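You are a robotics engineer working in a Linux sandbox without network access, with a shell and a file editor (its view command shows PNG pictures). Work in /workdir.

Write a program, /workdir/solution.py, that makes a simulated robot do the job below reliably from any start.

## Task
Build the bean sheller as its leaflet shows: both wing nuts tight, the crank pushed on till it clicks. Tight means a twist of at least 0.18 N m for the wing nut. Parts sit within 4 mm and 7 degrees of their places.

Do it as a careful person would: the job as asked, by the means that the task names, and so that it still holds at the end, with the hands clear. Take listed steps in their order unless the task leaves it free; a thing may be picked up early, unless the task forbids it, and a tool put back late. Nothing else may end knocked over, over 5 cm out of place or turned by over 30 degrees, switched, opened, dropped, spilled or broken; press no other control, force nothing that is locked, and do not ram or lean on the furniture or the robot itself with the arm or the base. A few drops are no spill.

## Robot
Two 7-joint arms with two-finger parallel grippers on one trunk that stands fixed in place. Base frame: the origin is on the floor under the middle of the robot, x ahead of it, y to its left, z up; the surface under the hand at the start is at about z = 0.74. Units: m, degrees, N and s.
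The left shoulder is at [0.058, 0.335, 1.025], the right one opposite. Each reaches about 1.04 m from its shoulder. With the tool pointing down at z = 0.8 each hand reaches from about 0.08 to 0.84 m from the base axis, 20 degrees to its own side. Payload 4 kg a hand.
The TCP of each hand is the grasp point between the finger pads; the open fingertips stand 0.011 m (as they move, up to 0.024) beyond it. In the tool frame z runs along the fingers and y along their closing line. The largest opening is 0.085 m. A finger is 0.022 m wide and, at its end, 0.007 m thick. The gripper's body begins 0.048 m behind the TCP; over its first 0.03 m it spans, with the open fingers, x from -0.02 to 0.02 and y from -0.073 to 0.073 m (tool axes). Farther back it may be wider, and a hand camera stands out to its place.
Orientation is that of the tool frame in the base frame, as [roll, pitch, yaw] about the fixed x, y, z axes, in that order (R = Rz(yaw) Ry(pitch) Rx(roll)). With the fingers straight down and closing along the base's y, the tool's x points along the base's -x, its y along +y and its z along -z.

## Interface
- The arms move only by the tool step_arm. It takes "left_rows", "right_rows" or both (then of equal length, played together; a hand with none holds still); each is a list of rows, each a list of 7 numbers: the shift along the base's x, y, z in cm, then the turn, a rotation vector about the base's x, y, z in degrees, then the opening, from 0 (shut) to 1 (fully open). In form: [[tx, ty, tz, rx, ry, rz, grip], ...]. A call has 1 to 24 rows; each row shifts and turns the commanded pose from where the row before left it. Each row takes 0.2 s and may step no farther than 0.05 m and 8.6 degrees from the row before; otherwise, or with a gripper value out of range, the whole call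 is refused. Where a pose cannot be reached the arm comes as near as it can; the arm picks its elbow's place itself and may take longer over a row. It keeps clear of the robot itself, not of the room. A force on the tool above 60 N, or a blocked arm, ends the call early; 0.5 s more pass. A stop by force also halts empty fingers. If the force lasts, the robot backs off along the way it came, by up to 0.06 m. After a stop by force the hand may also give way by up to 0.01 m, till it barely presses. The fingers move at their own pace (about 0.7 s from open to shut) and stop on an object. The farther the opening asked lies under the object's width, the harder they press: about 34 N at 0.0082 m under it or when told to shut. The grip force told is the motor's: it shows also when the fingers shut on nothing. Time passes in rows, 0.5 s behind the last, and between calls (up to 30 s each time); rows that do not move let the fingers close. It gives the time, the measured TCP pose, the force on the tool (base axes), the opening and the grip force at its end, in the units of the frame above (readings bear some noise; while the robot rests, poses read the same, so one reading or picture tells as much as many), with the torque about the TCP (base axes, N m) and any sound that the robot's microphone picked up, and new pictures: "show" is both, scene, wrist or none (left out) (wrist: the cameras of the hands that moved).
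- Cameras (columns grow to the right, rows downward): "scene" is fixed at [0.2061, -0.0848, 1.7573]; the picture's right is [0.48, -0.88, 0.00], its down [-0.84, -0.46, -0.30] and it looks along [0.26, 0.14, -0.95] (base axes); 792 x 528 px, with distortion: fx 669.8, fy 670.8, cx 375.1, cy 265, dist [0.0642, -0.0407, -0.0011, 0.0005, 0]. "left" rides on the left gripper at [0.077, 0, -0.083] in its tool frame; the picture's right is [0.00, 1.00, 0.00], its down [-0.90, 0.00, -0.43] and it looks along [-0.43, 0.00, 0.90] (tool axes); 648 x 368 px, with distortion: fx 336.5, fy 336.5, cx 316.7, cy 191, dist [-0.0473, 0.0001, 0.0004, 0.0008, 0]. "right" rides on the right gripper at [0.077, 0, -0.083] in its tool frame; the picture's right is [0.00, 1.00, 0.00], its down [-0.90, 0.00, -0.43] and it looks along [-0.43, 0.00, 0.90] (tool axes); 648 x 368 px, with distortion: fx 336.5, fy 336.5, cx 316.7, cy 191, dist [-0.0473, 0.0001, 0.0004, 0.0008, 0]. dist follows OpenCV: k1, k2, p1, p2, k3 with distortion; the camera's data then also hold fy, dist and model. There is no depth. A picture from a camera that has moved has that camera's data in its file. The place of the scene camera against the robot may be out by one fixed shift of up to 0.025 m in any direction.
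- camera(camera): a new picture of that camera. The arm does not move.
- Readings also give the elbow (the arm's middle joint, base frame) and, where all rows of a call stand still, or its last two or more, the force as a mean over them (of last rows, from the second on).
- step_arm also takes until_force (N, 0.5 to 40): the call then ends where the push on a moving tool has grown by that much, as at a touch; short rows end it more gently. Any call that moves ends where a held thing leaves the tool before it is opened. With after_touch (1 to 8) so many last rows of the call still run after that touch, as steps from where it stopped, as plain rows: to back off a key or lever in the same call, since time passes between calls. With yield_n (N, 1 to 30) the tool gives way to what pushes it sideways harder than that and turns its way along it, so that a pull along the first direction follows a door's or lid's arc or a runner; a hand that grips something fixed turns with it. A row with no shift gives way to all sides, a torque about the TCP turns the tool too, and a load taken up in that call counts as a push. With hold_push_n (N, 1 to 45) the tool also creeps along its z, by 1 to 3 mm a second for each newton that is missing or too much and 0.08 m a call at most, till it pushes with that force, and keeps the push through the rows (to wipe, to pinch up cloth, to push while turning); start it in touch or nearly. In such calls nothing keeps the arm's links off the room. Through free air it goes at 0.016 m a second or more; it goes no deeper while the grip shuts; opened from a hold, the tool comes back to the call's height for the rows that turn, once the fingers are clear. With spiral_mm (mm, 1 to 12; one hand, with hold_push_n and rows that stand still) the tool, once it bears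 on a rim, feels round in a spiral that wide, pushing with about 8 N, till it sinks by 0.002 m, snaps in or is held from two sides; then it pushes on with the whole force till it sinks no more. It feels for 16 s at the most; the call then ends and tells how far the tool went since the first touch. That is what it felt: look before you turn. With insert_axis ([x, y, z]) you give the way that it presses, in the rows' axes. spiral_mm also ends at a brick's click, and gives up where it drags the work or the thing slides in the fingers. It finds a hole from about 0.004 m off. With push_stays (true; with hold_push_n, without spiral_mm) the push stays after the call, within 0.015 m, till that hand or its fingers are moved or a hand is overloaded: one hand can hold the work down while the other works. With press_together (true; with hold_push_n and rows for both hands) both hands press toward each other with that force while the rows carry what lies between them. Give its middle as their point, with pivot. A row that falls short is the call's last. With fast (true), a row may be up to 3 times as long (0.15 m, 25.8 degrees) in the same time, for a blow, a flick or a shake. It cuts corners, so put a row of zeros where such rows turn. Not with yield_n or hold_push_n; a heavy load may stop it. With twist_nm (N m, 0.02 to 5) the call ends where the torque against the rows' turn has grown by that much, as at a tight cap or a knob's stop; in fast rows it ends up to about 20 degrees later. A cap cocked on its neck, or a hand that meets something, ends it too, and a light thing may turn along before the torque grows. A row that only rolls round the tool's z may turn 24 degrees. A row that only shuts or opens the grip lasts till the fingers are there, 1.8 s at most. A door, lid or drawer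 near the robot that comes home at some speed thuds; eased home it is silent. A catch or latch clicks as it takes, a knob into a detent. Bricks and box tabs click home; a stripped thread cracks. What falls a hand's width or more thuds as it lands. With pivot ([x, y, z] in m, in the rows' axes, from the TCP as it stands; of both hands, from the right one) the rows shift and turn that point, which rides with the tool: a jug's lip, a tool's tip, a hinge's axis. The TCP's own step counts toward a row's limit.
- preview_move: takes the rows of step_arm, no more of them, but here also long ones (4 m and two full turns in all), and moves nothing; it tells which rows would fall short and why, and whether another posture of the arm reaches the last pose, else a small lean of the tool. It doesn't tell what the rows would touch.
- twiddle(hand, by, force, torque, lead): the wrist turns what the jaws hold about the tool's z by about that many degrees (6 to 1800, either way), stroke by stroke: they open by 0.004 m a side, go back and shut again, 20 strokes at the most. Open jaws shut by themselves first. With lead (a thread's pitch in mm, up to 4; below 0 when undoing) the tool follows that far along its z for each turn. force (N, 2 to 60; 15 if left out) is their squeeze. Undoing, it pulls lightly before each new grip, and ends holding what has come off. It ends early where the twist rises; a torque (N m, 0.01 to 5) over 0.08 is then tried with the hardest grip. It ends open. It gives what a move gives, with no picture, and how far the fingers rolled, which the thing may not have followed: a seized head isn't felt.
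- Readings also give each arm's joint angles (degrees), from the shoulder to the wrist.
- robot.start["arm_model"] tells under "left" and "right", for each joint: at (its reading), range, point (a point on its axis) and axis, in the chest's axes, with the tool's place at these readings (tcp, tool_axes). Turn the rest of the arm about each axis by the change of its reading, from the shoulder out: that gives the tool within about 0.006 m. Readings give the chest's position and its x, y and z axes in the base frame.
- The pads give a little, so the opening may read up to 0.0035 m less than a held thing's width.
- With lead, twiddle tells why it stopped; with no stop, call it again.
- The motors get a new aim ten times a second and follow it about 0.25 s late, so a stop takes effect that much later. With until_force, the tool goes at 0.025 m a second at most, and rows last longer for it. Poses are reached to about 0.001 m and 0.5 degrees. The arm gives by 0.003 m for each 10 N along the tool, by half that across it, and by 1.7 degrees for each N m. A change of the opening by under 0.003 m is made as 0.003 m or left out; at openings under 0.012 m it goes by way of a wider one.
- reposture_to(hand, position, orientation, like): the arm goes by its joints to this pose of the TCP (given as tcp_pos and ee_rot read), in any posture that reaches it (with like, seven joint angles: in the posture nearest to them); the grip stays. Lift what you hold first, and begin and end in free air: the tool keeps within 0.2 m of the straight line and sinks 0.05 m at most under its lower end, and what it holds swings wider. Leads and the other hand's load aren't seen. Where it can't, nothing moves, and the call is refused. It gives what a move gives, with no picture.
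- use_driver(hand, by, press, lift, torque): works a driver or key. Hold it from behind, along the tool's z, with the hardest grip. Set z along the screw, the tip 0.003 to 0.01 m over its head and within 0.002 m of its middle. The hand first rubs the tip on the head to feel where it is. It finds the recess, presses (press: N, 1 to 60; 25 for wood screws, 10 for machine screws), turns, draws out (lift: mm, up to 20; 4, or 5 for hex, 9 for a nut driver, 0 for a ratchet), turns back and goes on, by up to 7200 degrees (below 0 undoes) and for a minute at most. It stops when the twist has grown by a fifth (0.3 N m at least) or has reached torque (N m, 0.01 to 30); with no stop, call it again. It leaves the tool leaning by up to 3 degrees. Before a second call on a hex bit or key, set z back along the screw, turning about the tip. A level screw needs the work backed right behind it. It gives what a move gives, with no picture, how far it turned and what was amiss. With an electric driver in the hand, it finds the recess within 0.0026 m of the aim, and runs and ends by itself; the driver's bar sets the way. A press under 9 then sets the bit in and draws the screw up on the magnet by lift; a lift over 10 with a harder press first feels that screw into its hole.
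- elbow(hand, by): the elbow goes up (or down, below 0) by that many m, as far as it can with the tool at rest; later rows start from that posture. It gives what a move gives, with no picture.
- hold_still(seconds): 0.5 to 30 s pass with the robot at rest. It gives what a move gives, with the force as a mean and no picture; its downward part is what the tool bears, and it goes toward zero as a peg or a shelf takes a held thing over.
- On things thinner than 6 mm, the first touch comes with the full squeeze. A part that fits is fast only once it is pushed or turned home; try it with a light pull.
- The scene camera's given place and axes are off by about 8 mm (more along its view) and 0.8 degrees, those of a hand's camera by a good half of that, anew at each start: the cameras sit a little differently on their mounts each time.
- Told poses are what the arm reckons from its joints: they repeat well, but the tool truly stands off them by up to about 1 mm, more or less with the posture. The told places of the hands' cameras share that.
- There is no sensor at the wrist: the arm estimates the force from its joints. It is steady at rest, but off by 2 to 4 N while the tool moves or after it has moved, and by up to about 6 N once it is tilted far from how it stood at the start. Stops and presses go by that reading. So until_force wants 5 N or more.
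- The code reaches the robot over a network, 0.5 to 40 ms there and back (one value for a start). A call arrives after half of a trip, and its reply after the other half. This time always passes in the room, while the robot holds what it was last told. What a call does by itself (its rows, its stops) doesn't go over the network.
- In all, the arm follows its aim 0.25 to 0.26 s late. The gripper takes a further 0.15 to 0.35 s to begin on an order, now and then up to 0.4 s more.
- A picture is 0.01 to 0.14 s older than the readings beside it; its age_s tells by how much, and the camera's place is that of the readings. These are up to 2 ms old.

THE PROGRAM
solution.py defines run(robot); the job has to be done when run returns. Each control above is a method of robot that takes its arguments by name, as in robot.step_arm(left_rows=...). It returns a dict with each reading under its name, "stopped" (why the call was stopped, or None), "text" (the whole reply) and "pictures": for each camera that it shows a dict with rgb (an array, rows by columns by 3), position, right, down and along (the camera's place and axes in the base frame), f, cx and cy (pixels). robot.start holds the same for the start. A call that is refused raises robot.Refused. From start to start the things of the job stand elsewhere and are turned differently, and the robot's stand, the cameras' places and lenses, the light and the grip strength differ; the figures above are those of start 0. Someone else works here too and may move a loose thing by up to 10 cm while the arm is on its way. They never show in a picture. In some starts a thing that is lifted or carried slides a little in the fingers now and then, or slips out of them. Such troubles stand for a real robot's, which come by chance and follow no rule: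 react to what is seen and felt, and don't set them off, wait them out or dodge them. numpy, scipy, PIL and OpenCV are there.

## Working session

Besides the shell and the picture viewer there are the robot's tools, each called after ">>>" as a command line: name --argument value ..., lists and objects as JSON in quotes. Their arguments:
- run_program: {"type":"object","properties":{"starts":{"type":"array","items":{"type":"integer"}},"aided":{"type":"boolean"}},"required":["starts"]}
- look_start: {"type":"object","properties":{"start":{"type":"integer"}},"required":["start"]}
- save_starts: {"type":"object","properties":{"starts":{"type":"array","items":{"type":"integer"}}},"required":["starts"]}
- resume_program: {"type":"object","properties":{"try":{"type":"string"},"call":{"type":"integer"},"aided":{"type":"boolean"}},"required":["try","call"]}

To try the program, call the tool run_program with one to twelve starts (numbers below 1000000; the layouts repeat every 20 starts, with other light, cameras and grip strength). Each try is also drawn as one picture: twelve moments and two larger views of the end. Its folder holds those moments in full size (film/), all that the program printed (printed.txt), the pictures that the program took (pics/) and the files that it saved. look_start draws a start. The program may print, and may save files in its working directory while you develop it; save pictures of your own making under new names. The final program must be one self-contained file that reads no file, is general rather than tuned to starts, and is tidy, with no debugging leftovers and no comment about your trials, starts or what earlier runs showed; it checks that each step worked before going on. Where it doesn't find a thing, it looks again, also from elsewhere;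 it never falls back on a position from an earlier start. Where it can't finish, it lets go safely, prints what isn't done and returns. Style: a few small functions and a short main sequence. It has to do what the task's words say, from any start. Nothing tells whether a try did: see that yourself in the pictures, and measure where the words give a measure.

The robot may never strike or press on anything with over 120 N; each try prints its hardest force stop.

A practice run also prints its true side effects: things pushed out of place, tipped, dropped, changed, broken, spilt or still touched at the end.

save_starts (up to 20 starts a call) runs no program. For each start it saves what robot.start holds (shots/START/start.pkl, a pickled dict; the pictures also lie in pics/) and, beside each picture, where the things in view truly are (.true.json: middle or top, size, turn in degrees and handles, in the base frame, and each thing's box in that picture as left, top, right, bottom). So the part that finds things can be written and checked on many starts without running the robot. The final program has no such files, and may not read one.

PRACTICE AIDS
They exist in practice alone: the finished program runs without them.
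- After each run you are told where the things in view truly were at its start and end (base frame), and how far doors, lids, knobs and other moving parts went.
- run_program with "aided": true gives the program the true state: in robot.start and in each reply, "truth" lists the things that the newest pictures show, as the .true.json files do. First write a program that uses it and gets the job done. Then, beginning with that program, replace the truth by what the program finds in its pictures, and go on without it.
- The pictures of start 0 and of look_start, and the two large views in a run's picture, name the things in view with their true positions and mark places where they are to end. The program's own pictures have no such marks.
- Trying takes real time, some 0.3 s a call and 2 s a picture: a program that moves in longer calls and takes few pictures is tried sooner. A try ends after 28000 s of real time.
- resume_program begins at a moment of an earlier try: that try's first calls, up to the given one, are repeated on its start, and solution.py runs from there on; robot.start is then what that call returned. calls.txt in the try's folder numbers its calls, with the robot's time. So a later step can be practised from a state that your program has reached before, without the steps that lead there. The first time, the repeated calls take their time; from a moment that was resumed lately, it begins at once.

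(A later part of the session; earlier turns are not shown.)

```bash
cd /workdir; cat dev/src/30_view.py dev/src/35_find.py
```

```text
# ---------------------------------------------------------------- pictures and edge fitting

DIRECTIONS = np.array([(np.cos(a), np.sin(a)) for a in np.arange(8) * np.pi / 8], np.float32)


class View:
    """One picture of a hand camera, freed of lens distortion, with the poses of the camera and of the tool."""

    def __init__(self, picture, tool, mount, blockers=()):
        self.tool, self.mount, self.blockers = tool, mount, list(blockers)
        self.K = np.array([[picture["f"], 0, picture["cx"]], [0, picture.get("fy", picture["f"]), picture["cy"]], [0, 0, 1]])
        self.height, self.width = picture["rgb"].shape[:2]
        dist = np.array(picture.get("dist", np.zeros(5)), float)
        maps = cv2.initUndistortRectifyMap(self.K, dist, None, self.K, (self.width, self.height), cv2.CV_32FC1)
        self.rgb = cv2.remap(np.ascontiguousarray(picture["rgb"]), *maps, cv2.INTER_CUBIC, borderMode=cv2.BORDER_REPLICATE)

    @property
    def camera(self):
        return self.tool @ self.mount

    @cached_property
    def contrast(self):
        """Brightness and two colour differences, on a scale where shade counts about as much as light."""
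        r, g, b = cv2.split(np.sqrt(cv2.GaussianBlur(self.rgb.astype(np.float32), (0, 0), 0.6) + 8) * 20)
        colour = cv2.GaussianBlur(cv2.merge([(r - g) * 1.6, ((r + g) / 2 - b) * 1.4]), (0, 0), 0.5)
        return np.dstack([(r + g + b) / 3, colour])

    @cached_property
    def edge_maps(self):
        """For each of the directions, how much more than its surroundings each pixel looks like an edge across it."""
        gx, gy = (cv2.Sobel(self.contrast, cv2.CV_32F, *order, scale=1 / 8) for order in ((1, 0), (0, 1)))
        xx, xy, yy = (np.einsum("ijk,ijk->ij", a, b) for a, b in ((gx, gx), (gx, gy), (gy, gy)))
        total = xx + yy + 1e-6
        strength = total / (total + 3 + 4 * np.median(total))
        maps = [((xx * c * c + 2 * xy * c * s + yy * s * s) / total) ** 4 * strength for c, s in DIRECTIONS]
        return np.array([cv2.GaussianBlur(m, (0, 0), 0.8) - 0.6 * cv2.blur(m, (13, 13)) for m in maps])

    @cached_property
    def tints(self):
        """How much each pixel has each tint, from -1 to 1, judged against the bare wood round it."""
        plain = self.outline([(BOARD, pose())]) > self.outline([(BASE, pose()), (EASEL, pose((150, -20, TABLE))), *self.blockers])
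        r, g, b = cv2.split(np.log(cv2.GaussianBlur(self.rgb.astype(np.float32), (0, 0), 0.8) + 6))
        colour = cv2.merge([r - g, g - b, (r + g + b) / 3])
        small, plain = colour[2::4, 2::4], plain[2::4, 2::4]
        wood = np.median(small[plain], axis=0) if plain.sum() > 200 else np.float32([0.12, 0.15, 4.8])
        for _ in range(4):
            bare = plain & (np.abs(small - wood)[..., :2].sum(2) < 0.12)
            change = cv2.GaussianBlur(np.dstack([small - wood, np.ones_like(small[..., 0])]) * bare[..., None], (0, 0), 6)
            wood = wood + change[..., :3] / (change[..., 3:] + 0.1)
        red, yellow, light = cv2.split(colour - cv2.resize(wood, (self.width, self.height)))
        grey = np.minimum((-red - yellow - 0.14) / 0.08, (red + 0.38) / 0.08)
        tints = {"red": (red - 0.3) / 0.15, "green": (-red - 0.35) / 0.1, "yellow": (yellow - 0.17) / 0.1, "steel": grey,
                 "white": np.minimum(grey, light / 0.15), "black": np.minimum(grey, (-light - 0.1) / 0.15)}
        return {name: np.clip(value, -1, 1) for name, value in tints.items()}

    def outline(self, solids):
        """A mask of the pixels that the solids cover."""
        mask = np.zeros((self.height, self.width), np.uint8)
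        for shape, T in solids:
            ahead = apply(inv(self.camera) @ T, shape.corners)[:, 2] > 10
            pixels = np.clip(self.project(apply(T, shape.corners)) * 16, -2 ** 18, 2 ** 18).astype(np.int32)
            for corners, front in zip(np.split(pixels, shape.starts), np.split(ahead, shape.starts)):
                if front.any():
                    cv2.fillConvexPoly(mask, cv2.convexHull(corners[front]), 1, shift=4)
        return mask

    def gather(self, maps, layers, points, shifts):
        """The values of the maps' layers at the points: a row for each point and a column for each shift of it."""
        q, moves = apply(inv(self.camera), points).astype(np.float32), (shifts @ self.camera[:3, :3]).astype(np.float32)
        depth = np.maximum(q[:, 2:] + moves[:, 2], 1)
        u, v = ((q[:, k:k + 1] + moves[:, k]) / depth * float(self.K[k, k]) + float(self.K[k, 2]) for k in (0, 1))
        v = np.clip(v, 0, self.height - 1) + np.float32(layers * self.height).reshape(-1, 1)
        return cv2.remap(maps.reshape(-1, self.width), u, v, cv2.INTER_LINEAR) if len(points) else u

    def project(self, points):
        q = apply(inv(self.camera), points)
        return q[..., :2] / np.maximum(q[..., 2:], 1) * np.diag(self.K)[:2] + self.K[:2, 2]

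    def rays(self, pixels):
        flat = (np.asarray(pixels, float) - self.K[:2, 2]) / np.diag(self.K)[:2]
        return unit(np.insert(flat, 2, 1, axis=-1) @ self.camera[:3, :3].T)

    def on_level(self, pixels, z):
        eye, rays = self.camera[:3, 3], self.rays(pixels)
        return eye + rays * ((z - eye[2]) / np.minimum(rays[..., 2:], -1e-3))

    def covers(self, pixels, margin=4):
        return np.all((pixels > margin) & (pixels < (self.width - 1 - margin, self.height - 1 - margin)), axis=-1)

    def edge_points(self, shape, T, others=(), crude=False):
        """The points and tangents of the shape's edges that this view should show."""
        eye = self.camera[:3, 3]
        local_eye, rows = apply(inv(T), eye), shape.lines
        facing = np.einsum("nkj,nj->nk", rows[:, 6:12].reshape(-1, 2, 3), unit(local_eye - rows[:, :3]))
        rows = rows[np.where(rows[:, 12] > 0, facing[:, 0] * facing[:, 1] < 0, facing.max(1) > 0.05)]
        rows = rows[self.covers(self.project(apply(T, rows[:, :3])))]
        rows = rows[~shape.hides(rows[:, :3], local_eye)]
        points, tangents = apply(T, rows[:, :3]), rows[:, 3:6] @ T[:3, :3].T
        for other, place in [] if crude else [*others, *self.blockers]:
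            sight, centre = unit(points - eye), apply(place, other.centre) - eye
            near = np.flatnonzero(np.linalg.norm(np.cross(sight, centre), axis=1) < other.radius)
            hidden = near[other.hides(apply(inv(place), points[near]), apply(inv(place), eye))]
            points, tangents = np.delete(points, hidden, 0), np.delete(tangents, hidden, 0)
        return points, tangents

    def across(self, points, tangents):
        """Pixels, edge normals in the picture, and the gradients of the pixel offset along these by the points."""
        pixels = self.project(points)
        along = unit(self.project(points + 0.1 * tangents) - pixels)
        normals = np.c_[-along[:, 1], along[:, 0]]
        q = apply(inv(self.camera), points)
        scaled = normals * np.diag(self.K)[:2] / q[:, 2:]
        return pixels, normals, np.c_[scaled, -np.sum(scaled * q[:, :2], 1) / q[:, 2]] @ self.camera[:3, :3].T

    def shift_scores(self, points, tangents, reach):
        """How well these edges lie on the picture's, for each shift in the picture by up to so many pixels."""
        pixels, normals, _ = self.across(points, tangents)
        padded, total = np.pad(self.edge_maps, ((0, 0), (reach, reach), (reach, reach))), np.zeros((2 * reach + 1,) * 2)
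        for (x, y), direction in zip(np.round(pixels).astype(int), np.abs(normals @ DIRECTIONS.T).argmax(1)):
            total += padded[direction, y:y + 2 * reach + 1, x:x + 2 * reach + 1]
        return total

    def find_edges(self, pixels, normals, reach):
        """How far along each normal the best edge lies (pixels), and its strength from 0 to 1."""
        steps = np.arange(-reach - 1, reach + 1.01, 0.5)
        grid = (pixels[:, None] + normals[:, None] * steps[:, None]).astype(np.float32)
        side = np.c_[normals[:, 1], -normals[:, 0]][:, None].astype(np.float32)
        profile = sum(cv2.remap(self.contrast, grid + side * s, None, cv2.INTER_LINEAR, borderMode=cv2.BORDER_REPLICATE)
                      for s in (-1, 0, 1)) / 3
        slope = np.linalg.norm(profile[:, 2:] - profile[:, :-2], axis=2)
        before, here, after = slope[:, :-2], slope[:, 1:-1], slope[:, 2:]
        strength = here ** 2 / (here ** 2 + 6 ** 2) * ((here >= before) & (here >= after))
        i = np.arange(len(pixels)), np.argmax(strength * np.exp(-0.5 * (steps[2:-2] / (0.7 * reach)) ** 2), axis=1)
        bend = np.minimum(before[i] - 2 * here[i] + after[i], -1e-6)
        return steps[2:-2][i[1]] + np.clip(0.25 * (before[i] - after[i]) / bend, -0.25, 0.25), strength[i]


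def edge_terms(view, points, tangents, reach):
    """Points, gradients, pixel offsets and robust weights of the edges found near the given ones."""
    if not len(points):
        return points, points, np.zeros(0), np.zeros(0)
    pixels, normals, gradients = view.across(points, tangents)
    offsets, strength = view.find_edges(pixels, normals, reach)
    return points, gradients, offsets, strength / (1 + (offsets / (0.4 * reach)) ** 2) ** 2


def twist_rows(points, gradients, origin):
    return np.c_[gradients, np.cross(points - origin, gradients)]


def spread(mm, degrees):
    """The stiffness of a prior with these standard deviations (one, or one for each axis)."""
    return 1 / np.r_[np.broadcast_to(mm, 3), np.radians(np.broadcast_to(degrees, 3))] ** 2


def fit(shape, T, views, others=(), reaches=(6, 6, 4, 4, 3, 2, 2, 2), prior=spread(30, 60), anchor=None):
    """The pose near T at which the shape's edges lie on those in the views, and the share of them that do."""
    anchor = T if anchor is None else anchor
    for k, reach in enumerate(reaches):
        if k % 2 == 0:
            seen, seen_at = [view.edge_points(shape, T, others) for view in views], T
        moved = T @ inv(seen_at)
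        terms = [edge_terms(view, apply(moved, p), t @ moved[:3, :3].T, reach) for view, (p, t) in zip(views, seen)]
        points, gradients, offsets, weights = map(np.concatenate, zip(*terms))
        J = twist_rows(points, gradients, T[:3, 3])
        JW = J.T * weights * 0.5
        T = twisted(T, np.linalg.solve(JW @ J + np.diag(prior), JW @ offsets + prior * offset(T, anchor)))
    return T, weights.sum() / (len(weights) + 10)


def shift_terms(views, shape, poses, reach):
    """Like edge_terms for each view, but from the one shift in the picture that suits all these views best."""
    edges = [view.edge_points(shape, T) for view, T in zip(views, poses)]
    scores = sum(view.shift_scores(*seen, reach) for view, seen in zip(views, edges))
    shift = np.array(np.unravel_index(scores.argmax(), scores.shape))[::-1] - reach
    across = [view.across(*seen) for view, seen in zip(views, edges)]
    return [(points, gradients, normals @ shift, np.full(len(points), 0.3)) for (points, _), (_, normals, gradients) in zip(edges, across)]


def calibrate(T, views, reaches=(40, 12, 8, 6, 5, 4, 4, 3, 3, 3, 2, 2, 2, 2)):
    """Fits the base, near T, together with the mount of the camera that took the views; corrects that mount in place."""
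    mount, anchor, nominal = views[0].mount, T, views[0].mount.copy()
    stiffness = np.r_[spread((30, 30, 5), (0.05, 0.05, 5)), spread(5, 0.6)]
    for reach in reaches:
        if reach > 6:
            base = [shift_terms([view], BASE, [T], reach)[0] for view in views]
            tips = [shift_terms(views, pad, [view.tool for view in views], reach) for pad in OPEN_PADS]
        else:
            base = [edge_terms(view, *view.edge_points(BASE, T), reach) for view in views]
            tips = [[edge_terms(view, *view.edge_points(pad, view.tool), reach) for view in views] for pad in OPEN_PADS]
        H, g = np.diag(stiffness), stiffness * np.r_[offset(T, anchor), offset(mount, nominal)]
        for terms in [base, *tips]:
            for view, (points, gradients, offsets, weights) in zip(views, terms):
                by_camera = twist_rows(points, gradients, view.camera[:3, 3]) @ np.kron(np.eye(2), view.tool[:3, :3])
                J = np.c_[twist_rows(points, gradients, T[:3, 3]) * (terms is base), -by_camera]
                JW = J.T * weights * (0.2 if terms is base else 0.4 / len(views))
                H, g = H + JW @ J, g + JW @ offsets
        step = np.linalg.solve(H, g)
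        T, mount[:] = twisted(T, step[:6]), twisted(mount, step[6:])
    return T, np.concatenate([weights for *_, weights in base]).mean()


# ---------------------------------------------------------------- finding parts

def grid(*spans):
    return np.stack(np.meshgrid(*spans, indexing="ij"), -1).reshape(-1, len(spans))


def smooth(image, sigma):
    for _ in range(2):
        image = cv2.blur(image, (1 + 2 * round(1.2 * sigma),) * 2)
    return image


def mat_depth(points):
    """How far inside the mat's rim the points lie, along x and along y."""
    return np.minimum(points[..., :2] - (MAT_X[0], MAT_Y[0]), (MAT_X[1], MAT_Y[1]) - points[..., :2])


def upright(up):
    """The least turn that takes this direction to the vertical."""
    return turn(np.cross(up, Z) + 1e-9 * X, np.degrees(np.arccos(np.clip(up[2], -1, 1))))


def resting(kind, R, point, level):
    """The pose with the middle of the tinted pieces over the point and the lowest corner on the level."""
    return pose(np.r_[(point - R @ kind.patch.centre)[:2], level - (kind.shape.corners @ R[2]).min()], R)


def resting_poses(kind, point):
    """Each way that the part may lie near the point: flat (with its levels) or leaning on the mat's rim."""
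    depth, reach = mat_depth(point), min(kind.shape.radius, 30)
    levels = [TABLE] * int(depth.min() < reach) + sorted({MAT, MAT + kind.perch}) * int(depth.min() > -reach)
    levels += [0] * int(BASE.distance(np.r_[point[:2], -1][None])[0] < 0)
    rim = np.eye(3)[depth.argmin()] * np.sign(point[depth.argmin()])
    leans = [turn(np.cross(Z, rim), np.degrees(np.arctan(9 / kind.shape.radius)))] * int(abs(depth.min()) < 0.8 * kind.shape.radius)
    for up in kind.rests:
        period = 360 / sum(T[:3, :3] @ up @ up > 0.99 for T in kind.alike)
        for yaw in np.linspace(0, period, round(period / np.clip(280 / kind.shape.radius, 5, 15)), endpoint=False):
            R = turn(Z, yaw) @ upright(up)
            yield resting(kind, R, point, 0), levels, False
            yield from ((resting(kind, lean @ R, point, 0), [TABLE + 1], True) for lean in leans)


FLAT, LEANING, ANYHOW = spread((10, 10, 0.5), (0.7, 0.7, 20)), spread((10, 10, 3), (8, 8, 20)), spread(10, 15)


class Search:
    """Looks for one kind of part in some views, leaving out what known things cover."""

    def __init__(self, kind, views, known):
        self.kind, self.views, self.known, self.maps = kind, views, known, {}
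        self.free = [1 - cv2.dilate(view.outline(known + view.blockers), np.ones((3, 3), np.uint8)) for view in views]
        for free in self.free:
            free[[0, -1]] = 0
        self.tint = [view.tints[kind.tint] * free for view, free in zip(views, self.free)]

    def edges(self, k, sigma):
        if (k, sigma) not in self.maps:
            layers = np.array([smooth(layer, sigma) for layer in self.views[k].edge_maps])
            self.maps[k, sigma] = (layers * (1 + sigma / 2) - 0.08) * self.free[k]
        return self.maps[k, sigma]

    def seeds(self, middle, reach):
        """Points within reach of the middle that have the part's tint in all views, the likeliest first."""
        kind, size = self.kind, np.prod(self.kind.patch.high - self.kind.patch.low) ** (1 / 3)
        heights = {round(apply(resting(kind, upright(up), X, level), kind.patch.centre)[2] / 10) * 10
                   for up in kind.rests for level in (TABLE, MAT + kind.perch)}
        cells = grid(*(np.arange(-r, r + 1, 5.0) + m for m, r in zip(middle, reach)), sorted(heights))
        votes, seen = np.zeros(len(cells)), np.full(len(cells), 0.7)
        for view, tint, free in zip(self.views, self.tint, self.free):
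            pixels = view.project(cells)
            inside = view.covers(pixels)
            x, y = pixels[inside].astype(int).T
            blur = 0.25 * size * view.K[0, 0] / (view.camera[2, 3] + 40)
            free = np.float32(free * view.outline([(BOARD, pose())]))
            tinted = np.maximum(tint, 0)
            core, halo, weight, edgy = (smooth(image, blur * k)[y, x]
                                        for image, k in ((tinted * free, 1), (tinted, 3), (free, 1), (view.edge_maps.max(0), 2)))
            votes[inside] += np.sqrt(np.maximum(core - 0.8 * halo, 0) * np.clip(edgy / 0.1, 0, 1))
            seen[inside] += weight * 0.8 + 0.2
        votes /= seen
        while votes.max() > 0.2:
            seed = peak = cells[votes.argmax()]
            for _ in range(3):
                near = np.linalg.norm(cells - seed, axis=1) < kind.patch.radius
                seed = np.average(cells[near], axis=0, weights=votes[near] ** 4)
            votes[np.linalg.norm((cells - peak)[:, :2], axis=1) < 0.7 * size + 8] = 0
            yield seed

    def best_views(self, point, count=4):
        """The indices of the views that show the point most freely and closely."""
        near = point + grid((-1, 0, 1), (-1, 0, 1), (0,)) * 0.6 * self.kind.patch.radius
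        worth = [view.gather(np.float32(free), np.zeros(9), near, np.zeros((1, 3))).mean() ** 2 / np.linalg.norm(view.camera[:3, 3] - point)
                 for view, free in zip(self.views, self.free)]
        return [k for k in np.argsort(worth)[::-1][:count] if worth[k] > 0.15 * max(worth)]

    def evidence(self, T, chosen, shifts=np.zeros((1, 3)), most=400, blur=0):
        """For each shift of T, the sums of the edges' and the tint's evidence; and the most that either could be."""
        sums, full, centre = np.zeros((2, len(shifts))), np.full(2, 1e-6), apply(T, self.kind.patch.centre)
        for k in chosen:
            view = self.views[k]
            scale = view.K[0, 0] / np.linalg.norm(view.camera[:3, 3] - centre)
            points, tangents = view.edge_points(self.kind.shape, T, crude=True)
            step = 1 + len(points) // most
            directions = np.abs(view.across(points[::step], tangents[::step])[1] @ DIRECTIONS.T).argmax(1)
            sums[0] += view.gather(self.edges(k, round(blur * 336 / (view.camera[2, 3] + 40))), directions, points[::step], shifts).sum(0) * step * self.kind.shape.spacing * scale
            stride = max(2, round(scale * self.kind.patch.radius / (0.4 * np.sqrt(most))))
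            inside = view.on_level(np.argwhere(view.outline([(self.kind.patch, T)])[::stride, ::stride])[:, ::-1] * stride, centre[2])
            sums[1] += view.gather(self.tint[k], np.zeros(len(inside)), inside, shifts).sum(0) * stride ** 2 / scale / 16
            full += len(points) * self.kind.shape.spacing * scale, len(inside) * stride ** 2 / scale / 16
        return sums, full

    def place(self, seed, reach=None):
        """The pose near the seed that suits the views best, its score, and how well edges and tint agree with it."""
        kind, chosen = self.kind, self.best_views(seed)
        span = np.arange(-1, 1.01, 1 / 7) * (reach or np.clip(0.5 * kind.shape.radius, 10, 24))
        trials = []
        for T, levels, leaning in resting_poses(kind, seed):
            shifts = grid(levels, span, span)[:, ::-1]
            scores = self.evidence(T, chosen[:3], shifts, 120, 0.3 * (span[1] - span[0]))[0].sum(0)
            trials += [(row.max(), shifted(T, moves[row.argmax()]), leaning)
                       for row, moves in zip(np.split(scores, len(levels)), np.split(shifts, len(levels)))]
        results = [self.settle(T, chosen, LEANING if leaning else FLAT) for _, T, leaning in sorted(trials, key=lambda trial: -trial[0])[:8]]
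        best = max(results, key=lambda result: result[0])
        return max(best, self.settle(best[1], chosen, ANYHOW), key=lambda result: result[0])

    def settle(self, T, chosen, prior):
        T = fit(self.kind.shape, T, [self.views[k] for k in chosen], self.known, (6, 4, 3, 3, 2, 2), prior)[0]
        sums, full = self.evidence(T, chosen)
        return sums.sum() * (1 if prior is FLAT else 0.95), T, sums[:, 0] / full


def find_leaflet(views):
    search, T = Search(LEAFLET, views, [(BASE, pose())]), pose((170, 20, TABLE))
    for step, most in ((4, 100), (1, 600)):
        shifts = grid(np.arange(-5, 6), np.arange(-15, 16), [0]) * 2.5 * step
        trials = [twisted(T, np.r_[0, 0, 0, 0, 0, np.radians(k * step)]) for k in range(-3, 4)]
        scores = np.array([search.evidence(trial, range(len(views)), shifts, most, step)[0].T @ (1, 0.5) for trial in trials])
        best = np.unravel_index(scores.argmax(), scores.shape)
        T = shifted(trials[best[0]], shifts[best[1]])
    return fit(SHEET, T, views, prior=spread((10, 10, 0.3), (0.1, 1, 5)))
```

```bash
cd /workdir; cat dev/src/40_kin.py dev/src/50_arm.py dev/harness.py dev/e5.py dev/data.py dev/tools.py dev/f1.py dev/f2.py
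```

```text
# ---------------------------------------------------------------- arm kinematics

SWINGS = np.arange(-84, 85, 6)


def spin(axis, angles):
    """Rotation matrices about the axis 1 (y) or 2 (z) for an array of angles in radians."""
    i, j = (2, 0) if axis == 1 else (0, 1)
    R = np.zeros(np.shape(angles) + (3, 3))
    R[..., axis, axis], R[..., i, i], R[..., j, j] = 1, np.cos(angles), np.cos(angles)
    R[..., j, i], R[..., i, j] = np.sin(angles), -np.sin(angles)
    return R


class Chain:
    """An arm with a ball shoulder, an elbow and a ball wrist, taken from the robot's own description."""

    def __init__(self, model, chest):
        T, points, axes = pose(np.array(chest) * 1000), [], []
        for angle, point, axis in zip(model["at"], np.array(model["point"]) * 1000, model["axis"]):
            points.append(apply(T, point))
            axes.append(T[:3, :3] @ axis)
            T = T @ pose(point - turn(axis, -angle) @ point, turn(axis, -angle))
        self.points, self.axes = np.array(points), np.round(axes)
        self.home = T @ pose(np.array(model["tcp"]) * 1000, Rotation.from_matrix(np.array(model["tool_axes"]).T).as_matrix())
        self.limits, self.signs = np.array(model["range"]), self.axes.sum(1)
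        self.shoulder = np.r_[points[0][:2], points[1][2]]
        self.upper, self.fore, self.hand = np.diff([points[1][2], points[3][2], points[5][2], self.home[2, 3]])

    def forward(self, joints):
        """The tool's pose, and a point on each joint's axis with that axis."""
        T, points, axes = pose(), [], []
        for angle, point, axis in zip(joints, self.points, self.axes):
            points.append(apply(T, point))
            axes.append(T[:3, :3] @ axis)
            R = turn(axis, angle)
            T = T @ pose(point - R @ point, R)
        return T @ self.home, np.array(points), np.array(axes)

    def follow(self, joints, target, steps=4):
        """The joint angles at the target, reached with the least joint motion."""
        for k in range(steps + 2):
            T, points, axes = self.forward(joints)
            J = np.r_[np.cross(axes, T[:3, 3] - points).T / 1000, axes.T]
            twist = offset(T, target) * np.repeat([0.001, 1], 3) / max(1, steps - k)
            joints = joints + np.degrees(J.T @ np.linalg.solve(J @ J.T + 1e-5 * np.eye(6), twist))
        return joints

    def postures(self, T):
        """Rough joint angles and elbow places that bring the tool to T, for a fixed fan of elbow swings; None out of reach."""
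        span = T[:3, 3] - self.hand * T[:3, 2] - self.shoulder
        length = np.linalg.norm(span)
        along = (length ** 2 + self.upper ** 2 - self.fore ** 2) / (2 * length)
        if abs(along) >= self.upper:
            return None
        side = unit(np.cross(Z, span))
        swing = np.radians(SWINGS)[:, None]
        upper = unit(span) * along + np.sqrt(self.upper ** 2 - along ** 2) * (np.cos(swing) * np.cross(unit(span), side) + np.sin(swing) * side)

        def aim(v):
            return np.arctan2(v[:, 1], v[:, 0]), np.arccos(np.clip(unit(v)[:, 2], -1, 1))

        a1, a2 = aim(upper)
        R = spin(2, a1) @ spin(1, a2)
        a3, a4 = aim(np.einsum("nji,nj->ni", R, span - upper))
        R = (R @ spin(2, a3) @ spin(1, a4)).transpose(0, 2, 1) @ T[:3, :3] @ self.home[:3, :3].T
        a5, a6 = aim(R[:, :, 2])
        q = np.degrees([a1, a2, a3, a4, a5, a6, np.arctan2(R[:, 2, 1], -R[:, 2, 0])]).T
        q = np.r_[q, q * (1, -1, 1, 1, 1, 1, 1) + (180, 0, 180, 0, 0, 0, 0)]
        q = np.r_[q, q * (1, 1, 1, 1, 1, -1, 1) + (0, 0, 0, 0, 180, 0, 180)]
        return (q * self.signs + 180) % 360 - 180, self.shoulder + np.tile(upper, (4, 1))

    def slack(self, joints):
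        """How far the joint nearest to an end of its range is from it."""
        return np.minimum(joints - self.limits[:, 0], self.limits[:, 1] - joints).min(-1)


# ---------------------------------------------------------------- moving an arm

class Snag(Exception):
    """A step did not work."""


def hand_at(T, opening):
    return [(fingers(round(opening)), T), (HAND, T)]


def between(A, B, mm=20):
    """Poses along the straight way from A to B."""
    count = 1 + int(max(apart(A, B)[0] / mm, apart(A, B)[1] / 5))
    return [twisted(A, offset(A, B) * (k + 1) / count) for k in range(count)]


def links(shoulder, elbows, wrist, tool):
    """Points along the upper arm, the forearm and the wrist, for each elbow place."""
    t = np.linspace(0, 1, 6)[1:, None, None]
    return np.concatenate([shoulder + t * (elbows - shoulder), elbows + t * (wrist - elbows),
                           wrist + t[:2] * (tool - wrist) + 0 * elbows])


class Arm:
    def __init__(self, bench, name):
        self.bench, self.robot, self.name = bench, bench.robot, name
        self.side = 1 if name == "left" else -1
        self.chain = Chain(bench.robot.start["arm_model"][name], bench.robot.start["chest position"])
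        self.mount, self.aim, self.opening = pose(), self.tool, WIDEST
        self.load, self.hold = None, None

    def read(self, what):
        return np.array(self.bench.reading[f"{self.name}_{what}"])

    @property
    def tool(self):
        return pose(self.read("tcp_pos") * 1000, Rotation.from_euler("xyz", self.read("ee_rot"), degrees=True).as_matrix())

    @property
    def joints(self):
        return self.read("joint angles")

    @property
    def width(self):
        return float(self.read("gripper_width")) * 1000

    @property
    def other(self):
        return next(arm for arm in self.bench.arms if arm is not self)

    def body(self, T):
        """The hand, with what it holds, at the tool pose T."""
        return hand_at(T, self.width) + ([(self.load.kind.shape, T @ self.hold)] if self.load else [])

    def look(self):
        picture = self.robot.camera(camera=self.name)["pictures"][self.name]
        return View(picture, self.mount, self.tool, [(fingers(round(self.width)), self.tool), *hand_at(self.other.tool, self.other.width)])

    def play(self, rows, **options):
        reading = self.robot.step_arm(**{f"{self.name}_rows": [[float(v) for v in row] for row in rows]}, **options)
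        self.bench.reading = reading
        return reading["stopped"]

    def step(self, target, mm=40, degrees=8, **options):
        """Goes straight to the target by at most so much a row; tells why it was stopped, if it was."""
        distance, angle = apart(self.aim, target)
        count = int(np.ceil(max(distance / mm, angle / degrees, 1)))
        twist, grip = offset(self.aim, target) / count, self.opening / WIDEST
        rows = [[*twist[:3] / 10, *np.degrees(twist[3:]), grip]] * count + [[0] * 6 + [grip]]
        for first in range(0, len(rows), 24):
            if stopped := self.play(rows[first:first + 24], **options):
                self.aim = self.tool
                return stopped
        self.aim = target
        return None

    def move(self, target, mm=40):
        if stopped := self.step(target, mm):
            raise Snag(stopped)
        if apart(self.tool, target)[0] > 6:
            self.aim = self.tool
            raise Snag(f"the {self.name} hand fell short")

    def grip(self, opening):
        self.opening = float(np.clip(opening, 0, WIDEST))
        self.play([[0] * 6 + [self.opening / WIDEST]])

    def reposture(self, target, joints, splits=3):
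        try:
            self.bench.reading = self.robot.reposture_to(
                hand=self.name, position=(target[:3, 3] / 1000).tolist(), like=joints.tolist(),
                orientation=Rotation.from_matrix(target[:3, :3]).as_euler("xyz", degrees=True).tolist())
        except self.robot.Refused as refusal:
            if not splits:
                raise Snag(str(refusal)) from None
            halfway = (self.joints + joints) / 2
            self.reposture(self.chain.forward(halfway)[0], halfway, splits - 1)
            return self.reposture(target, joints, splits - 1)
        stopped = self.bench.reading["stopped"]
        self.aim = self.tool if stopped else target
        if stopped:
            raise Snag(stopped)

    def link_room(self, elbows, T):
        """The gap between the arm's links and the room or the other arm, for each elbow place."""
        wrist = T[:3, 3] - self.chain.hand * T[:3, 2]
        points = links(self.chain.shoulder, elbows, wrist, T[:3, 3])
        tool, joints, _ = self.other.chain.forward(self.other.joints)
        other = np.r_[links(joints[1], joints[3:4], joints[5], tool[:3, 3])[:, 0], np.linspace(joints[5], tool[:3, 3], 5)]
        gaps = [np.linalg.norm(points[:, :, None] - other, axis=3).min(2) - 70]
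        gaps += [shape.distance(apply(inv(place), points.reshape(-1, 3))).reshape(points.shape[:2]) for shape, place in self.bench.large()]
        return np.min(gaps, axis=(0, 1)) - 65

    def reach(self, poses, start=None):
        """The cost of the best posture that serves for all these poses, and its joint angles at the first of them."""
        cost, first = np.tile((SWINGS / 50) ** 2, 4), None
        for T in poses:
            if (fan := self.chain.postures(T)) is None:
                return np.inf, None
            q, elbows = fan
            first = q if first is None else first
            margins = np.c_[(self.chain.slack(q) - 5) / 20, (q[:, 3] - 16) / 25, (np.abs(q[:, 5]) - 8) / 20, self.link_room(elbows, T) / 40]
            cost = cost + (4 * np.maximum(0, 1 - margins) ** 2).sum(1) / len(poses)
            cost[(margins.min(1) < 0) | (np.abs(q - first).max(1) > 120)] = np.inf
        cost = cost + np.abs(first - (self.joints if start is None else start)) @ (1, 1, 1, 1, 2, 2, 0.5) / 200
        return cost.min(), first[np.argmin(cost)]

    def clear_swing(self, start, end, solids, gap):
        """Whether the hand and the links stay clear while the joints turn evenly from start to end."""
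        for joints in np.linspace(start, end, 3 + int(np.abs(end - start).max() / 4))[1:-1]:
            T, points, _ = self.chain.forward(joints)
            if clearance(self.body(T), solids, gap) < gap or self.link_room(points[3:4], T)[0] < -10:
                return False
        return True

    def route(self, target, joints):
        """The lowest clear way to the target: straight up, across by the joints, straight down."""
        solids = self.bench.solids()

        def raised(T, q):
            for height in (0, 30, 60, 100, 150, 210):
                up = shifted(T, Z * height)
                q = self.chain.follow(q, up)
                gap = clearance(self.body(up), solids, 14)
                if self.chain.slack(q) < 2 or apart(self.chain.forward(q)[0], up)[0] > 1 or (height and gap < 0.5):
                    return
                if gap >= 14:
                    yield height, up, q

        ways = itertools.product(raised(self.aim, self.joints), raised(target, joints))
        for (_, up, q0), (_, over, q1) in sorted(ways, key=lambda way: way[0][0] + way[1][0] + max(way[0][0], way[1][0])):
            if self.clear_swing(q0, q1, solids, 13):
                return up, over, q1
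        return None

    def travel(self, target, joints=None):
        joints = self.reach([target])[1] if joints is None else joints
        if joints is None or not (way := self.route(target, joints)):
            raise Snag(f"no clear way for the {self.name} hand")
        up, over, joints = way
        if apart(self.aim, up)[0] > 1:
            self.move(up)
        self.reposture(over, joints)
        self.move(target)

    def view_pose(self, point, distance, yaw, lean):
        """A tool pose from which the camera sees the point in the part of its picture that the fingers leave free."""
        R = turn(Z, yaw) @ turn(Y, lean) @ DOWN
        return pose(point - R @ ((77, 0, -83) + distance * unit(np.array([-0.33, 0, 0.94]))), R)

    def look_at(self, point, distance, yaw=0, lean=0):
        """A view of the point from about that distance and side, or as near to that as the arm can get."""
        changes = itertools.product((0, 40, -40, 90), (0, 20, -20, 45, -45), (0, -12, 12, -25))
        for further, swung, leant in sorted(changes, key=lambda c: abs(c[0]) / 2 + abs(c[1]) + 1.5 * abs(c[2])):
            T = self.view_pose(point, distance + further, yaw + swung, lean + leant)
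            cost, joints = self.reach([T])
            if cost < 7 and clearance(self.body(T), self.bench.solids(), 15) >= 15 and self.route(T, joints):
                self.travel(T, joints)
                return self.look()
        raise Snag(f"the {self.name} hand cannot get a view")

    def park(self):
        home = pose((330, self.side * 370, 1080), turn(Z, -self.side * 20) @ DOWN)
        if apart(self.aim, home)[0] > 5:
            self.travel(home)


# ================= dev harness
import pickle, time, json, os, sys
np.set_printoptions(precision=2,suppress=True,linewidth=200)
class Spy:
    def __init__(s,robot,n0=0):
        s._r=robot;s.n=n0;s.start=robot.start;s.Refused=robot.Refused;s.truth={};s.pics=0
        s.note(robot.start)
    def note(s,r):
        t=r.get('truth')
        if t: s.lasttruth=t; s.truth[s.n]=t
    def __getattr__(s,k):
        f=getattr(s._r,k)
        def g(**kw):
            s.n+=1
            r=f(**kw);s.note(r);return r
        return g
class Bench:
    def __init__(s,robot):
        s.robot=robot;s.reading=robot.start;s.origin=None
        s.arms=[Arm(s,'left'),Arm(s,'right')];s.extra=[]
    def large(s):
        return [] if s.origin is None else [(ROOM,s.origin),(BOARD,s.origin),(EASEL,s.origin@pose((130,-10,TABLE)))]
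    def solids(s):
        return s.large()+([] if s.origin is None else [(Shape([box(-220,260,-450,450,0,142)],spacing=20),s.origin)] if not s.extra else s.extra)
def run(robot):
    robot=Spy(robot);b=Bench(robot);L,R=b.arms;t0=time.time()
    R.park()
    V={'left':[],'right':[]}
    v=L.look_at(np.array([530,0,764.]),400,0,10);V['left'].append(v)
    r,g,bl=cv2.split(v.rgb.astype(int));m=((g>r*1.25)&(g>bl*1.0)).astype(np.uint8)
    n,lab,st,ce=cv2.connectedComponentsWithStats(cv2.morphologyEx(m,cv2.MORPH_OPEN,np.ones((3,3))))
    k=1+np.argmax(st[1:,4]);P=v.on_level(np.argwhere(lab==k)[:,::-1],764)
    c=(np.percentile(P,1,0)+np.percentile(P,99,0))/2-(13,20,0)
    b.origin=pose(c);b.extra=b.solids()[-1:];print('origin',c)
    for arm in (L,R):
        s=arm.side
        for pt,d,yaw,lean in (((10,10,40),290,-s*20,20),((10,10,40),290,-s*75,-12),((10,10,40),290,s*35,-12),
              ((-110,s*290,0),330,0,15),((110,s*300,0),330,0,5),((-150,s*60,0),330,-s*30,10),((0,s*300,0),330,s*50,-5),((110,s*280,0),300,-s*40,-5)):
            try: V[arm.name].append(arm.look_at(apply(b.origin,pt),d,yaw,lean))
            except Snag as e: print('snag',pt,e)
        arm.park()
    pickle.dump(({k:[(v.tool,v.told) for v in vs] for k,vs in V.items()},c,robot.truth),open('data.pkl','wb'))
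    print('t',time.time()-t0,time.process_time(),os.path.exists('/workdir/dev/tools.py'))
from tools import *
src('10','20','30','35',g=globals())
def load(run,told_=False):
    V,c,truth=pickle.load(open(run+'/data.pkl','rb'))
    out={}
    for arm in V:
        m=CAMERA.copy();fs=sorted(glob.glob(f'{run}/pics/*_{arm}.png'))[1:]
        assert len(fs)==len(V[arm])
        out[arm]=[View(loadpic(f),tool if not told_ else told@inv(CAMERA),m,[(fingers(85),tool)]) for f,(tool,told) in zip(fs,V[arm])]
    T={}
    for k,l in truth.items():
        for t in l: T[(t['name'],tuple(t['centre']))]=t
    fr=min((t for t in T.values() if t['name']=='side frame'),key=lambda t:t['centre'][1])
    true=np.array([round((fr['centre'][0]*1000-65-8)/50)*50+3,round((fr['centre'][1]*1000-192-38)/50)*50+40,764])
    return out,c,list(T.values()),true
RUNS=sorted(glob.glob('/workdir/runs/00[789]_*'))
def bench(run):
    'views in the bench frame'
    V,c,T,true=load(run)
    res=pickle.load(open('/workdir/dev/cal.pkl','rb'))
    for arm in V:
        if (run,arm) not in res:
            o=calibrate(pose(c),V[arm][:4] if arm=='left' else V[arm][:3])[0];res[run,arm]=(o,V[arm][0].mount.copy());pickle.dump(res,open('/workdir/dev/cal.pkl','wb'))
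        o,m=res[run,arm];V[arm][0].mount[:]=m
        for v in V[arm]: v.tool=inv(o)@v.tool;v.blockers=[(fingers(85),v.tool)]
    for t in T: t['p']=np.array(t['centre'])*1000-true
    return V,T
import json,glob,os,pickle,time
from PIL import Image
import numpy as np,cv2
np.set_printoptions(precision=2,suppress=True,linewidth=170)
def loadpic(png):
    c=json.load(open(png[:-4]+'.json')); c['rgb']=np.array(Image.open(png).convert('RGB')); return c
def overlay(view,items,size=400,pad=12,others=(),crop=None,draw=True):
    P=[view.project(view.edge_points(s,T,others)[0]) for s,T in items]
    A=np.concatenate(P)
    if len(A)==0: return np.zeros((size,size,3),np.uint8)
    c=(A.min(0)+A.max(0))/2;r=(A.max(0)-A.min(0)).max()/2+pad
    if crop is not None: c,r=np.array(crop[:2],float),crop[2]
    k=size/(2*r)
    M=np.array([[-k,0,size/2+k*c[0]],[0,-k,size/2+k*c[1]]])
    im=cv2.warpAffine(view.rgb,M,(size,size),flags=cv2.INTER_CUBIC)
    im=(255*(im/255.)**0.8).astype(np.uint8)
    if draw:
      for p in A@M[:,:2].T+M[:,2]: cv2.circle(im,(int(round(p[0]*8)),int(round(p[1]*8))),7,(255,0,255),-1,cv2.LINE_AA,3)
    return im
def sheet(ims,out='/workdir/pics/a.png',cols=4):
    h=max(i.shape[0] for i in ims);w=max(i.shape[1] for i in ims)
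    W=np.zeros((h*((len(ims)+cols-1)//cols),w*min(cols,len(ims)),3),np.uint8)
    for i,im in enumerate(ims): W[i//cols*h:i//cols*h+im.shape[0],i%cols*w:i%cols*w+im.shape[1]]=im
    Image.fromarray(W).save(out)
def src(*names,g=None):
    for n in names:
        for f in sorted(glob.glob(f'/workdir/dev/src/{n}*.py')): exec(compile(open(f).read(),f,'exec'),g)
from data import *
ims=[];res={}
for run in RUNS:
    V,T=bench(run);views=V['left']+V['right'];t0=time.time()
    P2,share=find_leaflet(views)
    print(run[-7:],P2[:3,3],np.degrees(rotvec(P2[:3,:3])),round(share,2),round(time.time()-t0,1));res[run]=P2
pickle.dump(res,open('leaf.pkl','wb'))
from data import *
import sys
leaf=pickle.load(open('leaf.pkl','rb'))
def tilt(k,T):
    up=T[2,:3]; return np.degrees(np.arccos(np.clip(max(A[:3,:3]@up@Z for A in k.flips),-1,1)))
def one(run):
    V,T=bench(run);views=V['left']+V['right'];out=[];txt=[]
    fixed=[(EASEL,leaf[run])];known=[]
    for kind in KIT:
        t0=time.time()
        S=Search(kind,views,fixed+known+[(BASE,pose())])
        res=[]
        for seed in itertools.islice(S.seeds((30,0),(280,540)),8):
            r=S.place(seed);res.append((r,seed))
            if r[2][0]>0.17 and r[2][1]>0.2: break
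        if not res: txt.append(f'{kind.name} NONE');continue
        (sc,P,q),seed=max(res,key=lambda r:r[0][0])
        known.append((kind.shape,P));c=apply(P,kind.shape.centre)
        ts=[t for t in T if t['name']==kind.name];t=min(ts,key=lambda t:np.linalg.norm(t['p']-c)) if ts else None
        e=np.linalg.norm(c-t['p']) if t else np.nan
        txt.append(f"{kind.name:14s} q {q} err {e:5.1f} tilt {tilt(kind,P):4.0f} true {t['tilt'] if t else -1:3.0f} t {time.time()-t0:4.1f} n {len(res)} "+' '.join(str(r[0][2]) for r in res if r[1] is not seed))
        out.append((kind.name,P,q,e,tilt(kind,P),t['tilt'] if t else -1,S.best_views(c),[r[0][2] for r in res if r[1] is not seed],time.time()-t0))
    pickle.dump(out,open(f'found_{run[-7:]}.pkl','wb'))
    return '\n'.join([run]+txt)
if __name__=='__main__':
    from multiprocessing import Pool
    cv2.setNumThreads(1)
    with Pool(2) as p:
        for t in p.imap(one,[RUNS[int(a)] for a in sys.argv[1:]]): pass
```

View /workdir/start0/pics/000_scene.png

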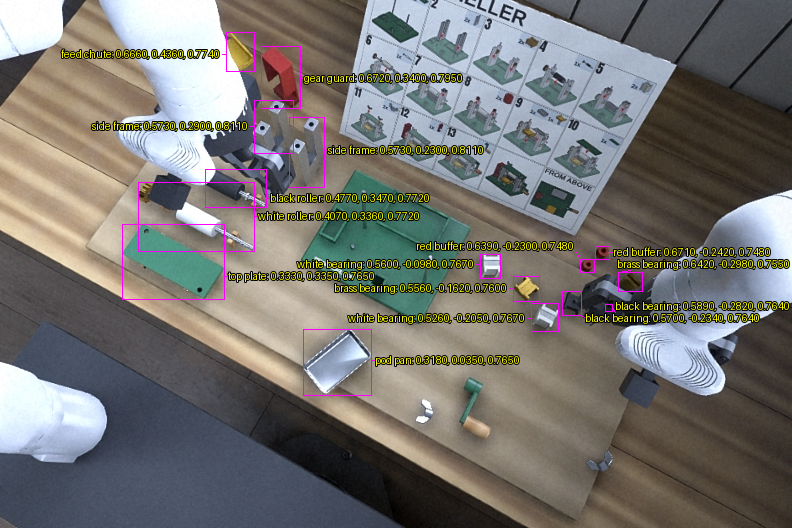

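```bash
cd /workdir; ls pics runs/004_start0/pics runs/008_start20; cat runs/008_start20/calls.txt | head -20; cat dev/rep.py
```

```text
pics:
a.png
b.png
c.png
leaf.png
leaf2.png
m0.png
m1.png

runs/004_start0/pics:
000_left.json
000_left.png
000_right.json
000_right.png
000_scene.json
000_scene.png
003_left.json
003_left.png
006_left.json
006_left.png
008_left.json
008_left.png
011_left.json
011_left.png
013_left.json
013_left.png
017_left.json
017_left.png
020_left.json
020_left.png
022_left.json
022_left.png
026_left.json
026_left.png
028_left.json
028_left.png
030_left.json
030_left.png
034_left.json
034_left.png
036_left.json
036_left.png
039_left.json
039_left.png
041_left.json
041_left.png
045_left.json
045_left.png
047_left.json
047_left.png
051_left.json
051_left.png
053_left.json
053_left.png
058_right.json
058_right.png
060_right.json
060_right.png
063_right.json
063_right.png
065_right.json
065_right.png
068_right.json
068_right.png
070_right.json
070_right.png
072_right.json
072_right.png
075_right.json
075_right.png
077_right.json
077_right.png
080_right.json
080_right.png
082_right.json
082_right.png
084_right.json
084_right.png
087_right.json
087_right.png
089_right.json
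089_right.png
092_right.json
092_right.png
094_right.json
094_right.png
096_right.json
096_right.png

runs/008_start20:
calls.txt
data.pkl
film
film.png
pics
printed.txt
solution.py
1 15.2 s reposture_to
2 16.1 s step_arm
3 19.3 s reposture_to
4 20.2 s step_arm
5 20.2 s camera
6 22.2 s reposture_to
7 23.1 s step_arm
8 23.1 s camera
9 38.5 s reposture_to
10 39.5 s step_arm
11 39.5 s camera
12 51.8 s reposture_to
13 52.7 s step_arm
14 52.7 s camera
15 56.9 s reposture_to
16 57.8 s step_arm
17 57.8 s camera
18 60.0 s reposture_to
19 60.9 s step_arm
20 60.9 s camera
import pickle,glob,numpy as np,collections,sys
np.set_printoptions(precision=2,suppress=True,linewidth=170)
K=collections.defaultdict(list);F=collections.defaultdict(list)
for f in sorted(glob.glob('found_*.pkl')):
    for name,P,q,e,ti,tt,ch,others,t in pickle.load(open(f,'rb')):
        bad=(e>3 and not(name=='wing nut' and e>25)) or (tt>=0 and 'roller' not in name and name!='wing nut' and abs(ti-tt)>8)
        if bad or q[0]<0.12: print(f[6:13],name,q,'err %.1f tilt %.0f true %.0f'%(e,ti,tt),P[:3,3])
        if not bad: K[name].append([*q,e,t])
        F[name]+=[o[0] for o in others]
for k,v in K.items():
    v=np.array(v);print('%-14s'%k,len(v),'min q',v[:,:2].min(0),'med',np.nanmedian(v[:,:3],0) if not np.isnan(v[:,2]).all() else np.median(v[:,:2],0),'t %.1f'%v[:,3].mean(),'others',np.sort(F[k])[::-1][:4])
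```

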